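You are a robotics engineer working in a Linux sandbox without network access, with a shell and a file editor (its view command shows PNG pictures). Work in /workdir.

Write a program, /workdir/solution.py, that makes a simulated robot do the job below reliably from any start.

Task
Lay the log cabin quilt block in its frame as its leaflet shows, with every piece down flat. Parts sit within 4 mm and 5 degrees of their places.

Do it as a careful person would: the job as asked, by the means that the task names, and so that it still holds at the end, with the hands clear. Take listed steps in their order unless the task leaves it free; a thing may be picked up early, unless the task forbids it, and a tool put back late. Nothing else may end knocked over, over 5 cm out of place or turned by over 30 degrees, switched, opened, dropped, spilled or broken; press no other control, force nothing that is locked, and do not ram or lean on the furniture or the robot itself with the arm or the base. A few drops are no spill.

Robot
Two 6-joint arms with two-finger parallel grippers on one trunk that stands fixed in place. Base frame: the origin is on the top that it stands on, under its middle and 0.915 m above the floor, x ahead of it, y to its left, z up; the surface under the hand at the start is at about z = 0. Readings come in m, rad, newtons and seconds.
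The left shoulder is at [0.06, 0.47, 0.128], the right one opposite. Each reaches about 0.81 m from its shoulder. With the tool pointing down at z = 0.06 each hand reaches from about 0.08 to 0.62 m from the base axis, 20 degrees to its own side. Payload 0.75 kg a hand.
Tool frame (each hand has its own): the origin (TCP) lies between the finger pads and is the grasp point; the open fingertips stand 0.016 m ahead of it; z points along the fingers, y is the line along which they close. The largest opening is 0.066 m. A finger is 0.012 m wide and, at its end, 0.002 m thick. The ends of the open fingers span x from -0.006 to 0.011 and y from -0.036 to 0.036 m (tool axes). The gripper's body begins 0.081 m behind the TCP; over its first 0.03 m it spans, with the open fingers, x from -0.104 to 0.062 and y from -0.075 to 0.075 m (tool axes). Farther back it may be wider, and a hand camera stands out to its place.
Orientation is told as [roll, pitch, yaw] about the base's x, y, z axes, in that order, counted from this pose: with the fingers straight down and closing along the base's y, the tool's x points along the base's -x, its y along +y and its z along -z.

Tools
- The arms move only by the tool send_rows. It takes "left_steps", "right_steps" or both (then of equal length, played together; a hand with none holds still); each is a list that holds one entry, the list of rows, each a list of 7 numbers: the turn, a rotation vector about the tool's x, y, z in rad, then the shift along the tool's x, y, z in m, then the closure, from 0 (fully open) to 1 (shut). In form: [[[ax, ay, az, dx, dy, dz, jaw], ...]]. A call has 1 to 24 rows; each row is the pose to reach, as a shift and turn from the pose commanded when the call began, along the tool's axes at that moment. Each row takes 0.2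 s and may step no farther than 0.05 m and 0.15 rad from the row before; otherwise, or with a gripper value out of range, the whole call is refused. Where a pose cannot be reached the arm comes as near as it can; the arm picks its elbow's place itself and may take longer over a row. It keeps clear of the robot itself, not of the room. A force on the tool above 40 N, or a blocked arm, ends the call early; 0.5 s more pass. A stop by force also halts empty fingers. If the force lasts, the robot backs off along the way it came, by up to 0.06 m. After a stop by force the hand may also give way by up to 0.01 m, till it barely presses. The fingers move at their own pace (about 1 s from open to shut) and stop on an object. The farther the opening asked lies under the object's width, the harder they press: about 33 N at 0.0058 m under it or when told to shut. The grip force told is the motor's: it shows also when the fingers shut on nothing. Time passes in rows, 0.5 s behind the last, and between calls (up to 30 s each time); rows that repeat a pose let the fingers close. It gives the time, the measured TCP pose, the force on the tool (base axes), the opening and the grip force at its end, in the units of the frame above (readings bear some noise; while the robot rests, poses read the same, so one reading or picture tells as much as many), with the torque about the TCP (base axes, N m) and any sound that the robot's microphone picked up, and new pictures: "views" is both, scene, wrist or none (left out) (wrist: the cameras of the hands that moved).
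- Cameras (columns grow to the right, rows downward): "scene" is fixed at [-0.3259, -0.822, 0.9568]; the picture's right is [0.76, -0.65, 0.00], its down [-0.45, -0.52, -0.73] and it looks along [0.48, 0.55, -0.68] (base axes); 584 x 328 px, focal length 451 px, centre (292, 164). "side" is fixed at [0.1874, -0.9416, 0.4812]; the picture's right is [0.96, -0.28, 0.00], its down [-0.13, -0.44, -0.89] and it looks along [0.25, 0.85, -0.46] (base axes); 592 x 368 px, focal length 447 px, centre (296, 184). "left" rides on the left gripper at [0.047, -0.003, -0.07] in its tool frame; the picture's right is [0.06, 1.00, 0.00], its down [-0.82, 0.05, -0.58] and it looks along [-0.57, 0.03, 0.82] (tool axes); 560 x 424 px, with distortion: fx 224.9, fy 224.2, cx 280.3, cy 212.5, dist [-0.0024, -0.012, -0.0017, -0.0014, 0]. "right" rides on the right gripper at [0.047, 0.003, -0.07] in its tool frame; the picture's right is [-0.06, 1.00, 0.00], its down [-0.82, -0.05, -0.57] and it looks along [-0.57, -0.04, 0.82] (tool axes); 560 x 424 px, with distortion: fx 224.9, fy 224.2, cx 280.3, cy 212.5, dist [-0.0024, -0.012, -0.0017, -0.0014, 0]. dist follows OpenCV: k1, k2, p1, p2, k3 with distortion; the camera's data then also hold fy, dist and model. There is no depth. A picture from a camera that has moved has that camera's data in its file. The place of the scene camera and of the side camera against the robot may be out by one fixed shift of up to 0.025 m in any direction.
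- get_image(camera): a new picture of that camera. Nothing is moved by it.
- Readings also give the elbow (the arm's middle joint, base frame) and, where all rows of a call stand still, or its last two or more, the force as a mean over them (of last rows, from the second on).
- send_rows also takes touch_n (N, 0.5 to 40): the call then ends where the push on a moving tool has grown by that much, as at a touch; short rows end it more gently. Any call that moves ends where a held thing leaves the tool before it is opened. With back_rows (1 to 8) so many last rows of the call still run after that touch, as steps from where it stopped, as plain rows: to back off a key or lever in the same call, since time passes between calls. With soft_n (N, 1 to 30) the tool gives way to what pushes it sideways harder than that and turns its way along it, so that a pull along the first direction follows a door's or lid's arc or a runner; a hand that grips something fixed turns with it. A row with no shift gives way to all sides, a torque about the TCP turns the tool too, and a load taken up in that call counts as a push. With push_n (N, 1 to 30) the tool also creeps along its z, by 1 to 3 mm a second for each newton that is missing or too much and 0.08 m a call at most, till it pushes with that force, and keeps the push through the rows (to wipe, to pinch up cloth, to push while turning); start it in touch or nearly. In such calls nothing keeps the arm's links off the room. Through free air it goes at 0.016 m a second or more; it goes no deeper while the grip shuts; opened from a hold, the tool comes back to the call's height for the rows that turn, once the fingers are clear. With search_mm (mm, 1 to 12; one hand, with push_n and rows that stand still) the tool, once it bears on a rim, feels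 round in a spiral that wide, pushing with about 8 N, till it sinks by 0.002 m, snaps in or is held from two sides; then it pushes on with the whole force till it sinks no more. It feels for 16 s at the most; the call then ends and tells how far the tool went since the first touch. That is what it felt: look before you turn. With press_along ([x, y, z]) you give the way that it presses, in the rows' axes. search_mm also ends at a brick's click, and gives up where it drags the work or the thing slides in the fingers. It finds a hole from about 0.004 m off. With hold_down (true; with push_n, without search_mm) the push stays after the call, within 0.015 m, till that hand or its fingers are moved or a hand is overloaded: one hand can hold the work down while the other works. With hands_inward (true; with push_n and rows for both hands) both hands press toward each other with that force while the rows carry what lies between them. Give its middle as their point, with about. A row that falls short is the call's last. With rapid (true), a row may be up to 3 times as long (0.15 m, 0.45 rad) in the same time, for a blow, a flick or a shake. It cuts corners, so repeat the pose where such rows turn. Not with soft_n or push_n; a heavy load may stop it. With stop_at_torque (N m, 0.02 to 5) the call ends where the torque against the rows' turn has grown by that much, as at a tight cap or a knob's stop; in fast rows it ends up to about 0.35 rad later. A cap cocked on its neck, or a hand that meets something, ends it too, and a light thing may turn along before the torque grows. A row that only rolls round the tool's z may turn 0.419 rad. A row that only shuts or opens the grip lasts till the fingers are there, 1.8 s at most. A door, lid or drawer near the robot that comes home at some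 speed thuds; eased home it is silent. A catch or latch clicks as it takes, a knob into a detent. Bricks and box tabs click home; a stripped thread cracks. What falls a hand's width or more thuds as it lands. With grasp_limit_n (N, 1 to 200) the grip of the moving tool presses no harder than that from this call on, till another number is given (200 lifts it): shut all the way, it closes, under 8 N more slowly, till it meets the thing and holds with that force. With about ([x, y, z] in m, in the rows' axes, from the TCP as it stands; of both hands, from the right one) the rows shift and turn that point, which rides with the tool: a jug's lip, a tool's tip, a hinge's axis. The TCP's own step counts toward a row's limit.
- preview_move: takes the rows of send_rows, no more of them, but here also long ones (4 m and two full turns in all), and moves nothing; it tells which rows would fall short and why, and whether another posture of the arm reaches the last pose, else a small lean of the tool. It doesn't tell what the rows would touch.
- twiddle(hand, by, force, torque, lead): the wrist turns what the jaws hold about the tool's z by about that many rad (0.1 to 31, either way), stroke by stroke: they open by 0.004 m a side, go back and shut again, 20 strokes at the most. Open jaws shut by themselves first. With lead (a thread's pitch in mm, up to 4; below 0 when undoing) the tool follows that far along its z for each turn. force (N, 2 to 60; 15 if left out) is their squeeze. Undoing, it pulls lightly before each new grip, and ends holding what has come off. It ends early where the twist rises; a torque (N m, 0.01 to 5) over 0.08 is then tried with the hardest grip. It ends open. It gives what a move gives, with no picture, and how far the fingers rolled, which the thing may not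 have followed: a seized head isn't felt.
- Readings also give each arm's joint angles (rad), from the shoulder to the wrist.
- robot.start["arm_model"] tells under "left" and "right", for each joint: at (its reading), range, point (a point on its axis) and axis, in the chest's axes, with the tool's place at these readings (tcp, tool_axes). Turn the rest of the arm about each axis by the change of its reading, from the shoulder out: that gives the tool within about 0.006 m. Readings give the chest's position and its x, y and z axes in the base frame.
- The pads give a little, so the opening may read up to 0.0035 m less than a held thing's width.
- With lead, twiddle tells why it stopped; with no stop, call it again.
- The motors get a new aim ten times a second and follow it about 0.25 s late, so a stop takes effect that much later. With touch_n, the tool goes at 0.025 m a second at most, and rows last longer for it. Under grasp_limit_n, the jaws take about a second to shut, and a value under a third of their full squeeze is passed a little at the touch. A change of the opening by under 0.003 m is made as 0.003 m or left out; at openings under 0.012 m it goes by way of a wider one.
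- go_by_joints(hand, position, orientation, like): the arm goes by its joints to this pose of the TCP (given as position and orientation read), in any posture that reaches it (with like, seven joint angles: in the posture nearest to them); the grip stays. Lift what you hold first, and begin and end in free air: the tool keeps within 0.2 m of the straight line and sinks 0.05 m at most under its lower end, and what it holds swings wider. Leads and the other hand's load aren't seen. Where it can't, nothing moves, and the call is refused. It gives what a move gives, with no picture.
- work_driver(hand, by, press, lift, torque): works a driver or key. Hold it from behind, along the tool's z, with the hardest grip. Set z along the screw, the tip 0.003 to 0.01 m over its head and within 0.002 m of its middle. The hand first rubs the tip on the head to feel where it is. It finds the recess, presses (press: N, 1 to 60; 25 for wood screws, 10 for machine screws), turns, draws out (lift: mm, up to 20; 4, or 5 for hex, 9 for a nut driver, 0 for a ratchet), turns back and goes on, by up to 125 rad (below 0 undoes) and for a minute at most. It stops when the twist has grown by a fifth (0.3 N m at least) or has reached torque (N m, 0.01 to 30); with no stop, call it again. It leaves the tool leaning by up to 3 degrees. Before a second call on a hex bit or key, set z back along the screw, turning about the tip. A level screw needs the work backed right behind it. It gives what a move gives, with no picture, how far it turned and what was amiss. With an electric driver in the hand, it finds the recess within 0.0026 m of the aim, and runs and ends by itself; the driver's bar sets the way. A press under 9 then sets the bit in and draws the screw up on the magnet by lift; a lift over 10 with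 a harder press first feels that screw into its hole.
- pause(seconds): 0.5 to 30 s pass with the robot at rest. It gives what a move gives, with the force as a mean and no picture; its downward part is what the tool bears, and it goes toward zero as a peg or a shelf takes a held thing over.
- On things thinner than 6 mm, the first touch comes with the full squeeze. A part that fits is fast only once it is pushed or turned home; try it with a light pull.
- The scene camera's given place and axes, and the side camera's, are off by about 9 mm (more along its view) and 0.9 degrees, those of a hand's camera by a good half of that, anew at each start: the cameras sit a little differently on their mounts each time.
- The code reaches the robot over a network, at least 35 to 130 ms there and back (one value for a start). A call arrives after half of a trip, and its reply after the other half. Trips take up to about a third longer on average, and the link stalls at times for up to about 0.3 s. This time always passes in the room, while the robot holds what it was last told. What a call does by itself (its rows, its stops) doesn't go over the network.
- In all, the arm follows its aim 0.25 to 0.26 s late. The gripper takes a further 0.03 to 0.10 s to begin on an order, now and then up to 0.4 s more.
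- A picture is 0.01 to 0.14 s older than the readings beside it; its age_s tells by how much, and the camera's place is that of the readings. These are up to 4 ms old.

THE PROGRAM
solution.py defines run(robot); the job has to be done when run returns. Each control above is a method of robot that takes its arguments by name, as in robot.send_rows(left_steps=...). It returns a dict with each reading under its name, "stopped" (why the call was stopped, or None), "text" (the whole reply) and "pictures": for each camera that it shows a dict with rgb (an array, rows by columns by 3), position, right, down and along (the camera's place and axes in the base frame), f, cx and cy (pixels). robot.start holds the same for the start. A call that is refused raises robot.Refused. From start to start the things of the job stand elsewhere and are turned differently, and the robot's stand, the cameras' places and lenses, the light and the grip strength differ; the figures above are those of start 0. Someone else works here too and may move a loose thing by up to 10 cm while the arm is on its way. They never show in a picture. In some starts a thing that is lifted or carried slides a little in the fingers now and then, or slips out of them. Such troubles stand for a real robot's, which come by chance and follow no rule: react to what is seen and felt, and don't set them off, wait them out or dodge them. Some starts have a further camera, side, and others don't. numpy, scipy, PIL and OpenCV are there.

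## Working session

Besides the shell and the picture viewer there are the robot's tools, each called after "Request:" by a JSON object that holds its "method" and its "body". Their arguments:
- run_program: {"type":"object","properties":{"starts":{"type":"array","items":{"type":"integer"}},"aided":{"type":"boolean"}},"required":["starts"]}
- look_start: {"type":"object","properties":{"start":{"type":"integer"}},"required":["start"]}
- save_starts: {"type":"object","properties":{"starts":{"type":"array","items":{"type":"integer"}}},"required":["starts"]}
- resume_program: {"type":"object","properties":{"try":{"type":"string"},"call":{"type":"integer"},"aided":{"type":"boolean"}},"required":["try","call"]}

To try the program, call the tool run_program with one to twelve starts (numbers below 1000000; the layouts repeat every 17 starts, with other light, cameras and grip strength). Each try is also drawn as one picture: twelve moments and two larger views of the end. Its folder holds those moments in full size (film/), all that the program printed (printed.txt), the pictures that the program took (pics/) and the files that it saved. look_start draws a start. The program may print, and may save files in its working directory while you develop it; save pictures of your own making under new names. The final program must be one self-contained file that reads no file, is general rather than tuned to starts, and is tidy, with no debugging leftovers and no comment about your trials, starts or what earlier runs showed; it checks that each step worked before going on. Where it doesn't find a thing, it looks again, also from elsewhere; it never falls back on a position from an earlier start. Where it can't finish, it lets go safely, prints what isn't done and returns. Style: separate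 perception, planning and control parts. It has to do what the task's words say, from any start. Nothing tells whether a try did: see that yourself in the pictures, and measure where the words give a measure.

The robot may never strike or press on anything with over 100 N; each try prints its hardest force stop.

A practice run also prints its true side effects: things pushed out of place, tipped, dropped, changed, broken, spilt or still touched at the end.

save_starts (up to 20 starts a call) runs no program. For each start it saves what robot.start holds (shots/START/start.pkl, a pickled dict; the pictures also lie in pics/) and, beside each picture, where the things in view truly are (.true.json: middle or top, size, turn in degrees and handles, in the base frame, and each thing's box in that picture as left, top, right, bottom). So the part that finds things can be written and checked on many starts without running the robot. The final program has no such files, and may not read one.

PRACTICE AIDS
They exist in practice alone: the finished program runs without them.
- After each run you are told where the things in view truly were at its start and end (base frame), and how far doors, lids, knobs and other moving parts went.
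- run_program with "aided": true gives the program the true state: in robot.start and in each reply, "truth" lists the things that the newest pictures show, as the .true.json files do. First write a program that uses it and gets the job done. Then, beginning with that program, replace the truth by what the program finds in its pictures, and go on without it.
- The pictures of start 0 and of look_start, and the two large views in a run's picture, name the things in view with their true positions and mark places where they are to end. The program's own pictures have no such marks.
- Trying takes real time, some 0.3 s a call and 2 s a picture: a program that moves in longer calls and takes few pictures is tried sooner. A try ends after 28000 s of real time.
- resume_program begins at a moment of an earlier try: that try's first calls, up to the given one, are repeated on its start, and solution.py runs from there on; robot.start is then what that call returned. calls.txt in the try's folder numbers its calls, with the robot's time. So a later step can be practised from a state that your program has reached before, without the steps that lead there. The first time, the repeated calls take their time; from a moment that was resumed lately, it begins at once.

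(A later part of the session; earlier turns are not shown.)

View /workdir/v/r.png

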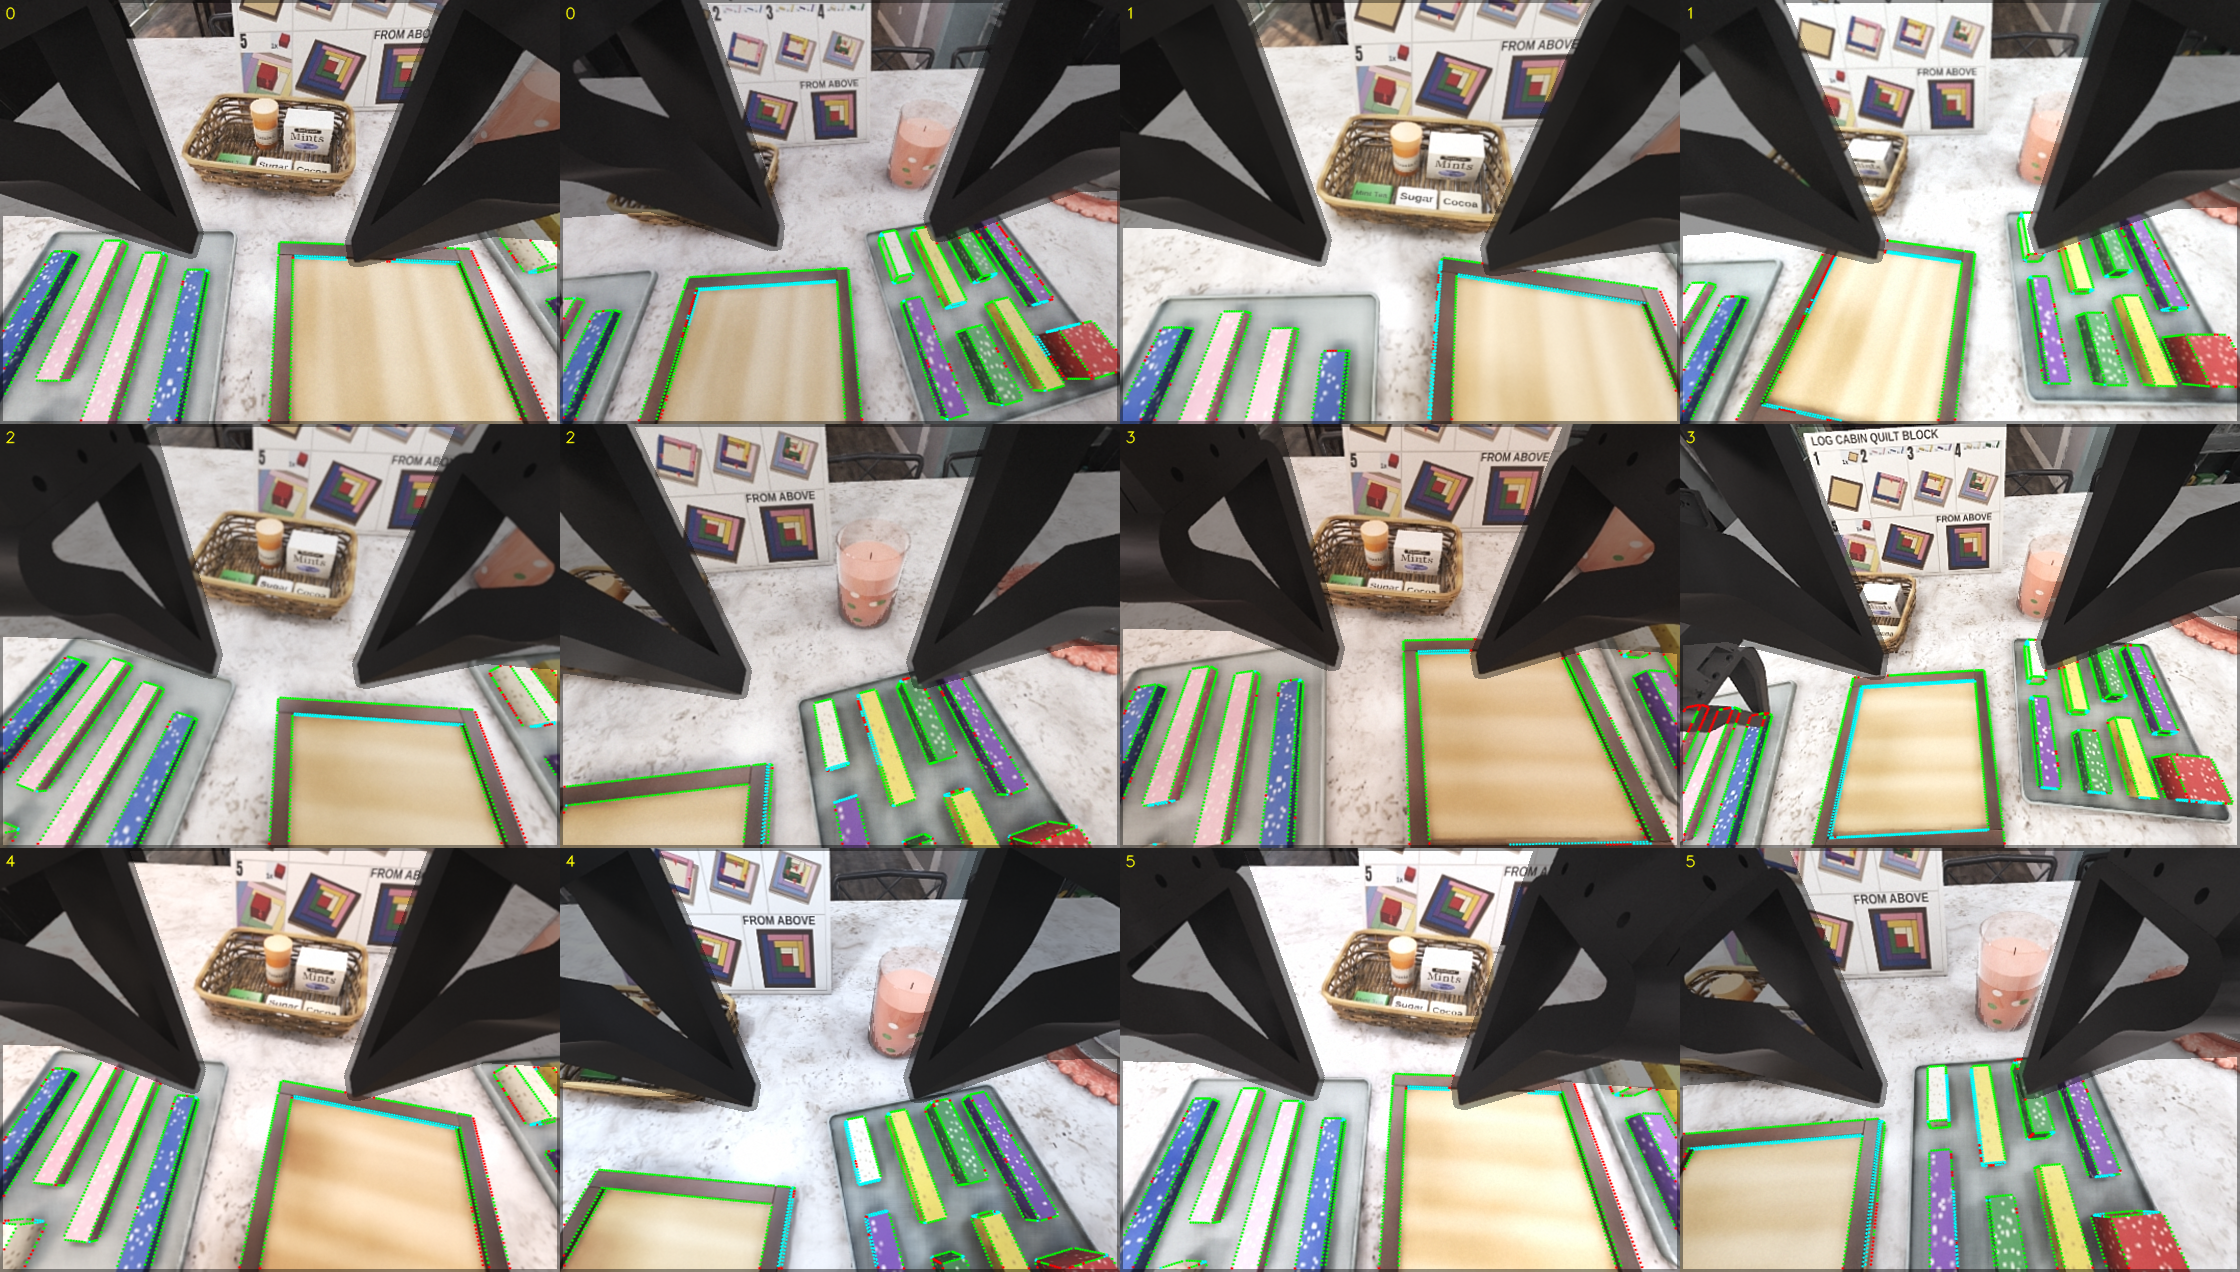

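```bash
cd /workdir && ls -la . src dev runs && cat src/1_base.py
```

```text
.:
total 44
drwxr-xr-x  9 agent agent 4096 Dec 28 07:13 .
drwxr-xr-x 22 root  root  4096 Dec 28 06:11 ..
drwxr-xr-x  2 agent agent 4096 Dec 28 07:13 dev
drwxr-xr-x  2 agent agent 4096 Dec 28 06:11 pics
drwxr-xr-x 10 agent agent 4096 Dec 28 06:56 runs
drwxr-xr-x 19 agent agent 4096 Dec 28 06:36 shots
-rw-r--r--  1 agent agent 3011 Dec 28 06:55 solution.py
drwxr-xr-x  2 agent agent 4096 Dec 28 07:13 src
drwxr-xr-x  3 agent agent 4096 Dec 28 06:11 start0
drwxr-xr-x  2 agent agent 4096 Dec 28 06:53 v

dev:
total 60
drwxr-xr-x 2 agent agent 4096 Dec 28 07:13 .
drwxr-xr-x 9 agent agent 4096 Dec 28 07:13 ..
-rw-r--r-- 1 agent agent 1651 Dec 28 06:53 a1.py
-rw-r--r-- 1 agent agent 2999 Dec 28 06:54 a2.py
-rw-r--r-- 1 agent agent  995 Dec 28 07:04 a3.py
-rw-r--r-- 1 agent agent 1219 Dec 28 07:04 a4.py
-rw-r--r-- 1 agent agent 1826 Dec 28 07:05 a5.py
-rw-r--r-- 1 agent agent  773 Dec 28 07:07 a6.py
-rw-r--r-- 1 agent agent 2870 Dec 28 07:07 a7.py
-rw-r--r-- 1 agent agent 1345 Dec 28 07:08 a8.py
-rw-r--r-- 1 agent agent 1541 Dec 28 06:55 basic.py
-rw-r--r-- 1 agent agent 1085 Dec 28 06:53 kin.py
-rw-r--r-- 1 agent agent 1264 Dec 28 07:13 lib.py
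-rw-r--r-- 1 agent agent 1202 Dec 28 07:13 t1.py
-rw-r--r-- 1 agent agent 1023 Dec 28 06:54 vis0.py

runs:
total 40
drwxr-xr-x 10 agent agent 4096 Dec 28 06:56 .
drwxr-xr-x  9 agent agent 4096 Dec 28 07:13 ..
drwxr-xr-x  3 agent agent 4096 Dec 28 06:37 002_start2
drwxr-xr-x  4 agent agent 4096 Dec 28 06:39 003_start3
drwxr-xr-x  4 agent agent 4096 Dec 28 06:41 004_start3
drwxr-xr-x  4 agent agent 4096 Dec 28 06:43 005_start3
drwxr-xr-x  4 agent agent 4096 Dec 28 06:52 006_start0
drwxr-xr-x  4 agent agent 4096 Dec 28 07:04 007_start0
drwxr-xr-x  4 agent agent 4096 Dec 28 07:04 007_start10
drwxr-xr-x  4 agent agent 4096 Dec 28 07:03 007_start3

src:
total 36
drwxr-xr-x 2 agent agent  4096 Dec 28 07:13 .
drwxr-xr-x 9 agent agent  4096 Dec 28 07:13 ..
-rw-r--r-- 1 agent agent  5273 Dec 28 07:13 1_base.py
-rw-r--r-- 1 agent agent 20358 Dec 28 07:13 2_perception.py
"""Lay the log cabin quilt block in its frame.

The file has five parts: geometry, the block as the leaflet shows it, perception, control and
planning.  Lengths are in metres, angles in radians, poses are 4 x 4 matrices in the base frame.
"""
from collections import namedtuple

import cv2
import numpy as np
from numpy.linalg import inv, norm
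from scipy.ndimage import gaussian_filter1d
from scipy.spatial.transform import Rotation

MM = 1e-3
DEG = np.pi / 180


# ======================================================================================
# Geometry
# ======================================================================================

def pose(position=(0, 0, 0), rotation=None):
    result = np.eye(4)
    result[:3, 3] = position
    if rotation is not None:
        result[:3, :3] = rotation
    return result


def turn(vector):
    return Rotation.from_rotvec(vector).as_matrix()


def turn_of(rotation):
    return Rotation.from_matrix(rotation[:3, :3]).as_rotvec()


def shift(x=0.0, y=0.0, z=0.0):
    return pose((x, y, z))


def spin(x=0.0, y=0.0, z=0.0):
    return pose(rotation=turn((x, y, z)))


def twist(step):
    return pose(step[:3], turn(step[3:]))


def level(position, yaw):
    return pose(position, turn((0, 0, yaw)))


def yaw_of(placement):
    return np.arctan2(placement[1, 0], placement[0, 0])


def tilt_of(placement):
    return np.arccos(np.clip(placement[2, 2], -1, 1))


def apply(placement, points):
    return np.asarray(points) @ placement[:3, :3].T + placement[:3, 3]


def difference(goal, now):
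    """Shift and turn, in base axes, that lead from one pose to the other."""
    return np.r_[goal[:3, 3] - now[:3, 3], turn_of(goal[:3, :3] @ now[:3, :3].T)]


def displaced(placement, step):
    """The pose shifted, and turned about its own origin, in base axes."""
    return pose(placement[:3, 3] + step[:3], turn(step[3:]) @ placement[:3, :3])


def wrap(angle, period=2 * np.pi):
    return (angle + period / 2) % period - period / 2


def unit(vectors):
    return vectors / np.maximum(norm(vectors, axis=-1, keepdims=True), 1e-12)


def ramp(value, zero, one):
    return np.clip((value - zero) / (one - zero), 0, 1)


FINGERS_DOWN = pose(rotation=np.diag([-1.0, 1.0, -1.0]))


# ======================================================================================
# The block
# ======================================================================================

CELL = 25 * MM              # the pattern's grid
SEAM = 0.5 * MM             # a piece is this much smaller than its cells
FLOOR = 16 * MM             # height of the frame's floor
RIM_TOP = 23 * MM
OPENING = 100.25 * MM       # half the width inside the rim
OUTSIDE = 118.25 * MM       # half the width of the frame
TRAY_FLOOR = 5 * MM

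# The leaflet's view from above, in the order of its steps.  x and y are ranges of cells,
# x away from the robot and y to its left.
Entry = namedtuple('Entry', 'name colour x y height')
PATTERN = (
    Entry('long blue log', 'blue', (-4, 4), (3, 4), 15 * MM),
    Entry('short blue log', 'blue', (-4, -3), (-4, 3), 15 * MM),
    Entry('long pink log', 'pink', (-3, 4), (-4, -3), 15 * MM),
    Entry('short pink log', 'pink', (3, 4), (-3, 3), 15 * MM),
    Entry('long purple log', 'purple', (-3, 3), (2, 3), 23 * MM),
    Entry('short purple log', 'purple', (-3, -2), (-3, 2), 23 * MM),
    Entry('long yellow log', 'yellow', (-2, 3), (-3, -2), 23 * MM),
    Entry('short yellow log', 'yellow', (2, 3), (-2, 2), 23 * MM),
    Entry('long green log', 'green', (-2, 2), (1, 2), 31 * MM),
    Entry('short green log', 'green', (-2, -1), (-2, 1), 31 * MM),
    Entry('long cream log', 'cream', (-1, 2), (-2, -1), 31 * MM),
    Entry('short cream log', 'cream', (1, 2), (-1, 1), 31 * MM),
    Entry('red hearth square', 'red', (-1, 1), (-1, 1), 39 * MM),
)

Box = namedtuple('Box', 'centre half material')


class Frame:
    """A wooden slab with four rim bars.  Its origin is on the table, under its middle."""

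    name = 'frame'

    def __init__(self):
        self.pose = None
        self.boxes = [Box(np.array([0, 0, FLOOR / 2]), np.array([OUTSIDE, OUTSIDE, FLOOR / 2]), 'wood')]
        middle, width = (OUTSIDE + OPENING) / 2, (OUTSIDE - OPENING) / 2
        for quarter in range(4):
            rotation = turn((0, 0, quarter * np.pi / 2))
            self.boxes.append(Box(rotation @ (middle, width, (FLOOR + RIM_TOP) / 2),
                                  abs(rotation @ (width, middle, (RIM_TOP - FLOOR) / 2)), 'rim'))


class Piece:
    """A log or the hearth.  Its origin is its middle, x runs along it and z is up."""

    def __init__(self, entry):
        self.entry, self.name, self.colour = entry, entry.name, entry.colour
        cells = np.array([np.ptp(entry.x), np.ptp(entry.y)])
        self.size = np.array([cells.max() * CELL - SEAM, cells.min() * CELL - SEAM, entry.height])
        self.place = level((np.mean(entry.x) * CELL, np.mean(entry.y) * CELL, FLOOR + entry.height / 2),
                           0.0 if cells[0] >= cells[1] else np.pi / 2)
        self.pose = None
        self.on_frame = False       # it rests on the frame and moves with it
        self.laid = False

    @property
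    def boxes(self):
        return [Box(np.zeros(3), self.size / 2, self.colour)]
```

```bash
cd /workdir && cat src/2_perception.py
```

```text
# ======================================================================================
# Perception
# ======================================================================================

# Per material its shades, lit and shaded: hue and its tolerance in degrees, then the ranges of
# saturation and of brightness, where the table's white has brightness 1.
SHADES = {
    'blue': [(222, 12, 0.25, 1.0, 0.12, 2.0)],
    'purple': [(266, 14, 0.20, 1.0, 0.12, 2.0)],
    'green': [(125, 22, 0.18, 1.0, 0.12, 2.0)],
    'red': [(358, 7, 0.42, 1.0, 0.15, 2.0)],
    'yellow': [(53, 6, 0.24, 1.0, 0.70, 2.0), (43, 7, 0.50, 1.0, 0.30, 2.0)],
    'pink': [(322, 20, 0.06, 0.35, 0.85, 2.0), (338, 10, 0.20, 0.48, 0.30, 1.0)],
    'cream': [(52, 28, 0.025, 0.11, 1.00, 2.0), (38, 10, 0.10, 0.30, 0.50, 0.92)],
    'rim': [(0, 24, 0.06, 0.42, 0.15, 0.78)],
    'wood': [(40, 12, 0.12, 0.55, 0.65, 2.0)],
}
MATERIALS = list(SHADES)

# The outline of the finger on the tool's +y side as its camera sees it, y counted from the pad:
# along the inner back edge to the tip, then up the outer front edge and out along its carriage.
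FINGERTIP = 16 * MM
FINGER_OUTLINE = np.array([(-21.6, 4.7, -30), (-4.75, 0, 16), (4.75, 0, 16), (4.75, 3.1, 16),
                           (10.4, 15.1, -12), (13.0, 20.5, -24), (14.5, 70, -24)]) * MM

PROFILE_STEP = 0.5          # pixels between the samples across an edge


def table_white(rgb):
    """The colour of the table: the median of the bright pixels that have hardly any hue."""
    pixels = rgb.reshape(-1, 3).astype(np.float32)
    most, least = pixels.max(1), pixels.min(1)
    pale = (most - least < 0.14 * most) & (most < 253)
    pale &= least > 0.8 * np.percentile(least[pale], 90)
    return np.median(pixels[pale], axis=0)


def finger_outlines(opening):
    outline = FINGER_OUTLINE + (0, opening / 2, 0)
    return outline, outline * (1, -1, 1)


class Picture:
    """A picture freed of lens distortion, with the pose of the camera that took it."""

    def __init__(self, data, white, camera):
        self.camera, self.white = camera, white
        self.focal = np.array([data['f'], data.get('fy', data['f'])])
        self.centre = np.array([data['cx'], data['cy']])
        lens = np.array([[self.focal[0], 0, self.centre[0]], [0, self.focal[1], self.centre[1]], [0, 0, 1]])
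        self.extent = np.array(data['rgb'].shape[1::-1])
        maps = cv2.initUndistortRectifyMap(lens, np.asarray(data.get('dist', np.zeros(5)), float), None, lens,
                                           tuple(map(int, self.extent)), cv2.CV_32FC1)
        self.rgb = cv2.remap(data['rgb'].astype(np.float32), *maps, cv2.INTER_CUBIC,
                             borderMode=cv2.BORDER_REPLICATE)
        self.clear = np.zeros(self.rgb.shape[:2], np.float32)       # 1 where the room can be seen
        self.clear[3:-3, 3:-3] = 1
        self._hsv = cv2.cvtColor(np.maximum(cv2.GaussianBlur(self.rgb, (0, 0), 0.8), 1) / white,
                                 cv2.COLOR_RGB2HSV)
        self._likeness = {}

    def hide_fingers(self, mount, opening):
        for outline in finger_outlines(opening):
            corners = self.pixels(apply(inv(mount), outline))
            back = corners[1] + 1000 * unit(corners[0] - corners[1])
            out = corners[-2] + 1000 * unit(corners[-1] - corners[-2])
            polygon = np.int32(np.vstack([back, corners[1:-1], out]).round())
            cv2.fillPoly(self.clear, [polygon], 0)
            cv2.polylines(self.clear, [polygon], True, 0, 9)

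    def pixels(self, in_camera):
        return in_camera[..., :2] / np.maximum(in_camera[..., 2:], 1e-3) * self.focal + self.centre

    def project(self, points):
        return self.pixels(apply(inv(self.camera), points))

    def rays(self, pixels):
        flat = (pixels - self.centre) / self.focal
        return np.concatenate([flat, np.ones_like(flat[..., :1])], -1) @ self.camera[:3, :3].T

    def likeness(self, material):
        """Per pixel, from 0 to 1, how well its colour suits the material."""
        if material not in self._likeness:
            hue, saturation, value = cv2.split(self._hsv)
            self._likeness[material] = np.max([
                ramp(abs(wrap(hue - middle, 360)), 1.5 * tolerance, 0.8 * tolerance)
                * ramp(saturation, 0.7 * pale, 1.2 * pale) * ramp(saturation, 1.25 * strong, 0.9 * strong)
                * ramp(value, dark - 0.07, dark + 0.05) * ramp(value, bright + 0.08, bright - 0.04)
                for middle, tolerance, pale, strong, dark, bright in SHADES[material]], axis=0).astype(np.float32)
        return self._likeness[material]


def sample(image, pixels):
    """Values of the image at an array of pixels; 0 outside it."""
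    grid = np.clip(pixels, -9, 9999).astype(np.float32).reshape(len(pixels), -1, 2)
    if not grid.size:
        return np.zeros(pixels.shape[:-1] + image.shape[2:], np.float32)
    return cv2.remap(image, grid, None, cv2.INTER_LINEAR).reshape(pixels.shape[:-1] + image.shape[2:])


def face_label(body_index, material, axis, sign):
    return (body_index * len(MATERIALS) + MATERIALS.index(material)) * 6 + 2 * axis + (sign > 0)


def faces_seen(picture, bodies, pixels):
    """The label of the modelled face that each pixel shows, -1 for none."""
    rays = picture.rays(pixels).reshape(-1, 3)
    labels, nearest = np.full(len(rays), -1), np.full(len(rays), np.inf)
    for index, body in enumerate(bodies):
        origin = apply(inv(body.pose), picture.camera[:3, 3])
        slope = 1 / ((rays @ body.pose[:3, :3]).T + 1e-12)
        for box in body.boxes:
            middle, reach = (box.centre - origin)[:, None] * slope, box.half[:, None] * abs(slope)
            entries = middle - reach
            enter = entries.max(0)
            hit = np.flatnonzero((enter < (middle + reach).min(0)) & (enter > 0) & (enter < nearest))
            axis = entries[:, hit].argmax(0)
            labels[hit] = face_label(index, box.material, axis, -slope[axis, hit])
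            nearest[hit] = enter[hit]
    return labels.reshape(pixels.shape[:-1])


def box_edges(box):
    """Per edge its middle, its half as a vector, and its two faces as (axis, sign), the top first."""
    for along, first, second in ((0, 2, 1), (1, 2, 0), (2, 0, 1)):
        for one in (1, -1):
            for other in (1, -1):
                middle = np.zeros(3)
                middle[[first, second]] = one * box.half[first], other * box.half[second]
                yield box.centre + middle, np.eye(3)[along] * box.half[along], ((first, one), (second, other))


class Edges:
    """Points on the model edges that the picture should show, and the search across them."""

    SPACING = 3 * MM

    def __init__(self, picture, bodies, measured):
        self.picture, self.bodies = picture, bodies
        rows = []
        for index, body in enumerate(bodies):
            if body in measured:
                rows += self._facing_edges(index, body, len(rows))
        table = np.vstack(rows) if rows else np.zeros((0, 15))
        in_camera = apply(inv(picture.camera), table[:, :3])
        table = table[(in_camera[:, 2] > 0.02) & (sample(picture.clear, picture.pixels(in_camera)) > 0.99)]
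        pixel = picture.project(table[:, :3])
        along = picture.project(table[:, :3] + table[:, 3:6]) - pixel
        normal = unit(along[:, ::-1] * (1, -1))
        inward = picture.project(table[:, :3] + table[:, 6:9]) - pixel
        normal *= np.where((normal * inward).sum(1) > 0, -1, 1)[:, None]
        around = faces_seen(picture, bodies, pixel[:, None] + normal[:, None] * np.c_[[-3, -0.6, 0.6, 3]])
        seen = (around[:, 1] == table[:, 9]) & (around[:, 2] != table[:, 9])
        table, around = table[seen], around[seen]
        self.point, self.pixel, self.normal = table[:, :3], pixel[seen], normal[seen]
        self.owner, self.edge, self.of_top, self.of_end, self.crease = table[:, 10:15].astype(int).T
        self.length = np.minimum(norm(along[seen], axis=1), 8)
        self.edge_length = np.bincount(self.edge, self.length)[self.edge]
        self.alone = (around[:, 0] == around[:, 1]) & (around[:, 2] == around[:, 3])
        self.inside, self.outside = (np.where(side < 0, -1, side // 6 % len(MATERIALS))
                                     for side in (around[:, 1], around[:, 3]))

    def _facing_edges(self, index, body, number):
        eye, rotation, rows = apply(inv(body.pose), self.picture.camera[:3, 3]), body.pose[:3, :3], []
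        for box in body.boxes:
            for middle, half, faces in box_edges(box):
                facing = [face for face in faces if (eye - middle)[face[0]] * face[1] > 0]
                if not facing or norm(half) < 4 * MM:
                    continue
                face = facing[0]
                other = faces[1] if face == faces[0] else faces[0]
                count = max(3, int(2 * norm(half) / self.SPACING))
                points = middle + np.outer((np.arange(count) + 1) * 2 / (count + 1) - 1, half)
                facts = np.r_[rotation @ half * 2 / (count + 1), -other[1] * MM * rotation[:, other[0]],
                              face_label(index, box.material, *face), index, number + len(rows),
                              faces[0] == (2, 1), half[0] == 0, len(facing) == 2]
                rows.append(np.c_[apply(body.pose, points), np.tile(facts, (count, 1))])
        return rows

    def _across(self, image, reach):
        steps = np.arange(-reach, reach + 0.01, PROFILE_STEP)
        line = self.pixel[:, None] + self.normal[:, None] * steps[:, None]
        along = self.normal[:, None, ::-1] * (1, -1)
        return np.mean([sample(image, line + along * offset) for offset in (-1.5, 0, 1.5)], axis=0)

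    def _slopes(self, reach):
        """The change of colour over two pixels at each step across the edges."""
        colours = self._across(self.picture.rgb, reach + 1)
        clear = self._across(self.picture.clear, reach + 1) > 0.99
        return (colours[:, 4:] - colours[:, :-4]) * (clear[:, 4:] & clear[:, :-4])[..., None]

    def evidence(self, reach):
        """How well each step across each edge suits that edge, by contrast and by colour."""
        slopes = self._slopes(reach)
        strength = norm(slopes, axis=2)
        score = 0.5 * strength / (strength + 20)
        darkening = -slopes.mean(2)
        score += 0.4 * (self.crease & self.of_top)[:, None] * darkening / (abs(darkening) + 15)
        boundary = self.inside != self.outside
        for material in np.unique(np.r_[self.inside, self.outside]):
            if material >= 0:
                likeness = self._across(self.picture.likeness(MATERIALS[material]), reach + 2)
                fall = likeness[:, :-8] - likeness[:, 8:]
                sense = 0.6 * (self.inside == material) - 0.3 * (self.outside == material)
                score += (boundary * sense)[:, None] * fall
        clear = self._across(self.picture.clear, reach) > 0.99
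        return np.where(clear, score, 0.15)

    def offsets(self, reach):
        """Where, in pixels, the picture's edge lies across each point, and how strong it is."""
        strength = norm(self._slopes(reach + 1), axis=2)
        steps = np.arange(-reach, reach + 0.01, PROFILE_STEP)
        inner = strength[:, 2:-2]
        peaks = (inner >= strength[:, 1:-3]) & (inner >= strength[:, 3:-1])
        best = (peaks * inner / (1 + (steps / reach) ** 2)).argmax(1)
        rows = np.arange(len(best))
        before, peak, after = (strength[rows, best + 2 + step] for step in (-2, 0, 2))
        fraction = np.clip((after - before) / (2 * np.maximum(2 * peak - before - after, 1e-3)), -0.5, 0.5)
        return steps[best] + fraction, peak * peaks[rows, best]

    def jacobian(self, body, pivot):
        """Pixels across each edge per shift and turn: of a body in its own axes, or, for None,
        of the camera in base axes about the pivot."""
        camera = self.picture.camera
        seen = apply(inv(camera), self.point)
        scaled = self.normal * self.picture.focal / seen[:, 2:]
        push = np.c_[scaled, -(scaled * seen[:, :2]).sum(1) / seen[:, 2]] @ camera[:3, :3].T
        if body is None:
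            return -np.c_[push, np.cross(self.point - pivot, push)]
        rotation, mine = body.pose[:3, :3], self.owner == self.bodies.index(body)
        return np.c_[push @ rotation, np.cross(self.point - body.pose[:3, 3], push) @ rotation] * mine[:, None]


def best_step(evidence, weights, jacobian, offset):
    """The step, in spreads, that brings the most evidence onto the edges: a cross-entropy search.
    offset is how many spreads the pose already lies from the expected one."""
    random = np.random.default_rng(0)
    middle = evidence.shape[1] // 2
    rows = np.arange(len(evidence)) * evidence.shape[1]
    mean, covariance = np.zeros(len(offset)), np.eye(len(offset)) * 1.5
    best = mean
    for blur in (5, 4, 3, 2, 1.5, 1):
        smooth = gaussian_filter1d(evidence, blur, axis=1)
        smooth[:, [0, -1]] = 0
        steps = random.multivariate_normal(mean, covariance + 1e-6 * np.eye(len(mean)), 1200)
        steps[0], steps[1] = 0, best
        columns = np.clip(steps @ jacobian.T / PROFILE_STEP + middle + 0.5, 0, 2 * middle).astype(int)
        merit = 80 * smooth.ravel()[columns + rows] @ weights / weights.sum() - 0.5 * ((steps + offset) ** 2).sum(1)
        elite = steps[np.argsort(-merit)[:50]]
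        best, mean, covariance = elite[0], elite.mean(0), 1.5 * np.atleast_2d(np.cov(elite.T))
    return best


Support = namedtuple('Support', 'length edges ends colour')


class Fit:
    """Moves the camera and bodies, each within its spread, until the model's edges lie on the
    picture's.  A spread gives six standard deviations; the key None stands for the camera."""

    FAINTEST_EDGE = 9

    def __init__(self, picture, bodies, spreads, pivot=None):
        self.picture, self.bodies, self.spreads = picture, list(bodies), spreads
        self.pivot = picture.camera[:3, 3] if pivot is None else pivot
        self.measured = [body for body in spreads if body is not None]
        self.first = {key: (picture.camera if key is None else key.pose).copy() for key in spreads}
        self.moved = {key: np.zeros(6) for key in spreads}
        self.error = {key: spread.copy() for key, spread in spreads.items()}

    def _move(self, key, step):
        self.moved[key] += step
        motion = twist(self.moved[key] * self.spreads[key])
        if key is None:
            self.picture.camera = pose(self.pivot) @ motion @ pose(-self.pivot) @ self.first[key]
        else:
            key.pose = self.first[key] @ motion

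    def search(self, key, reach=20):
        """Coarse alignment of the camera or of one body, within reach pixels."""
        edges = Edges(self.picture, self.bodies, self.measured if key is None else [key])
        free = self.spreads[key] > 0
        if len(edges.point) >= 8 and free.any():
            some = slice(None, None, 1 + len(edges.point) // 400)
            jacobian = (edges.jacobian(key, self.pivot) * self.spreads[key])[some, free]
            weights = edges.length / np.sqrt(edges.edge_length + 10)
            step = np.zeros(6)
            step[free] = best_step(edges.evidence(reach)[some], weights[some], jacobian, self.moved[key][free])
            self._move(key, step)
        return self

    def refine(self):
        """Fine alignment of all together, by robust least squares."""
        keys = list(self.spreads)
        for reach in (3, 2, 1.5):
            edges = Edges(self.picture, self.bodies, self.measured)
            if not len(edges.point):
                break
            offsets, strength = edges.offsets(reach)
            trust = edges.length / 5 / (0.4 ** 2 + edges.edge_length / 5 * 0.15 ** 2)
            trust *= ramp(strength, self.FAINTEST_EDGE - 3, 25) * np.where(edges.alone, 1, 0.1)
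            jacobian = np.hstack([edges.jacobian(key, self.pivot) * self.spreads[key] for key in keys])
            moved = np.concatenate([self.moved[key] for key in keys])
            step = np.zeros(len(moved))
            for scale in np.array([1, 0.6, 0.4, 0.3]) * reach:
                weights = trust / (1 + ((offsets - jacobian @ step) / scale) ** 2) ** 2
                information = jacobian.T @ (jacobian * weights[:, None]) + np.eye(len(moved))
                step = np.linalg.solve(information, jacobian.T @ (weights * offsets) - moved)
            errors = np.sqrt(np.diag(inv(information)))
            for index, key in enumerate(keys):
                self._move(key, step[6 * index:6 * index + 6])
                self.error[key] = errors[6 * index:6 * index + 6] * self.spreads[key]
        return self

    def support(self, *bodies):
        """How far the picture bears the bodies out: the length of their edges in view, the share
        of it that is found, that share at the worst end, and the share of the right colour."""
        edges = Edges(self.picture, self.bodies, bodies)
        if len(edges.point) < 8:
            return Support(0, 0, 0, 0)
        offsets, strength = edges.offsets(2)
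        found = (abs(offsets) < np.where(edges.alone, 1.0, 2.0)) & (strength > self.FAINTEST_EDGE)
        ends = [found[edges.edge == edge].mean() for edge in np.unique(edges.edge[(edges.of_top & edges.of_end) > 0])
                if (edges.edge == edge).sum() >= 4]
        colour = np.zeros(len(found))
        for material in np.unique(edges.inside):
            mine = edges.inside == material
            inward = edges.pixel[mine, None] - edges.normal[mine, None] * np.c_[[2.5, 4, 5.5]]
            colour[mine] = sample(self.picture.likeness(MATERIALS[material]), inward).max(1)
        return Support(edges.length.sum(), np.average(found, weights=edges.length), min(ends, default=np.nan),
                       np.average(colour, weights=edges.length))


def spread(across, up, tilt, yaw, along=None):
    """Six standard deviations from millimetres and degrees."""
    return np.array([(across if along is None else along) * MM, across * MM, up * MM,
                     tilt * DEG, tilt * DEG, yaw * DEG])


def calibrate_mount(pictures, nominal):
    """The camera's true pose in the tool frame, from the outline of the fingers in pictures that
    are given as (picture, opening).  Returns it with the share of the outline that was found."""
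    limits = spread(5, 5, 0.5, 0.5)
    views = []
    for picture, opening in pictures:
        points, tangents = [], []
        for outline, sense in zip(finger_outlines(opening), (1, -1)):
            for corner, count in ((0, 24), (1, 6), (3, 24)):
                side = outline[corner + 1] - outline[corner]
                points.append(outline[corner] + np.outer((np.arange(count) + 1) / (count + 1), side))
                tangents.append(np.tile(unit(side) * sense * MM, (count, 1)))
        views.append((picture, picture.rgb.max(2), np.vstack(points), np.vstack(tangents)))

    def outline_in(picture, points, tangents, steps):
        mounts = nominal[:3, :3] @ Rotation.from_rotvec(steps[:, 3:] * limits[3:]).as_matrix()
        eyes = nominal[:3, 3] + steps[:, :3] * limits[:3]
        pixel, ahead = (picture.pixels((place - eyes[:, None]) @ mounts) for place in (points, points + tangents))
        return pixel, unit((ahead - pixel)[..., ::-1] * (1, -1))

    def contrast(steps, blur):
        shares = []
        for picture, brightness, points, tangents in views:
            smooth = cv2.GaussianBlur(brightness, (0, 0), blur)
            pixel, normal = outline_in(picture, points, tangents, steps)
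            inside, outside = (sample(smooth, pixel + normal * sense * max(blur, 0.8)) for sense in (-1, 1))
            shares.append((outside - inside) / (abs(outside - inside) + 60))
        return np.hstack(shares)

    random = np.random.default_rng(0)
    mean, covariance = np.zeros(6), np.eye(6) * 1.5
    for blur in (8, 6, 4, 3, 2, 1.5, 1, 0.7, 0.5, 0.5, 0.5, 0.5):
        steps = random.multivariate_normal(mean, covariance, 1000)
        elite = steps[np.argsort(0.5 * (steps ** 2).sum(1) - 300 * contrast(steps, blur).mean(1))[:60]]
        mean, covariance = elite.mean(0), 2 * np.cov(elite.T)
    mount = pose(nominal[:3, 3] + mean[:3] * limits[:3], nominal[:3, :3] @ turn(mean[3:] * limits[3:]))
    return mount, (contrast(mean[None], 0.5) > 0.2).mean()
```

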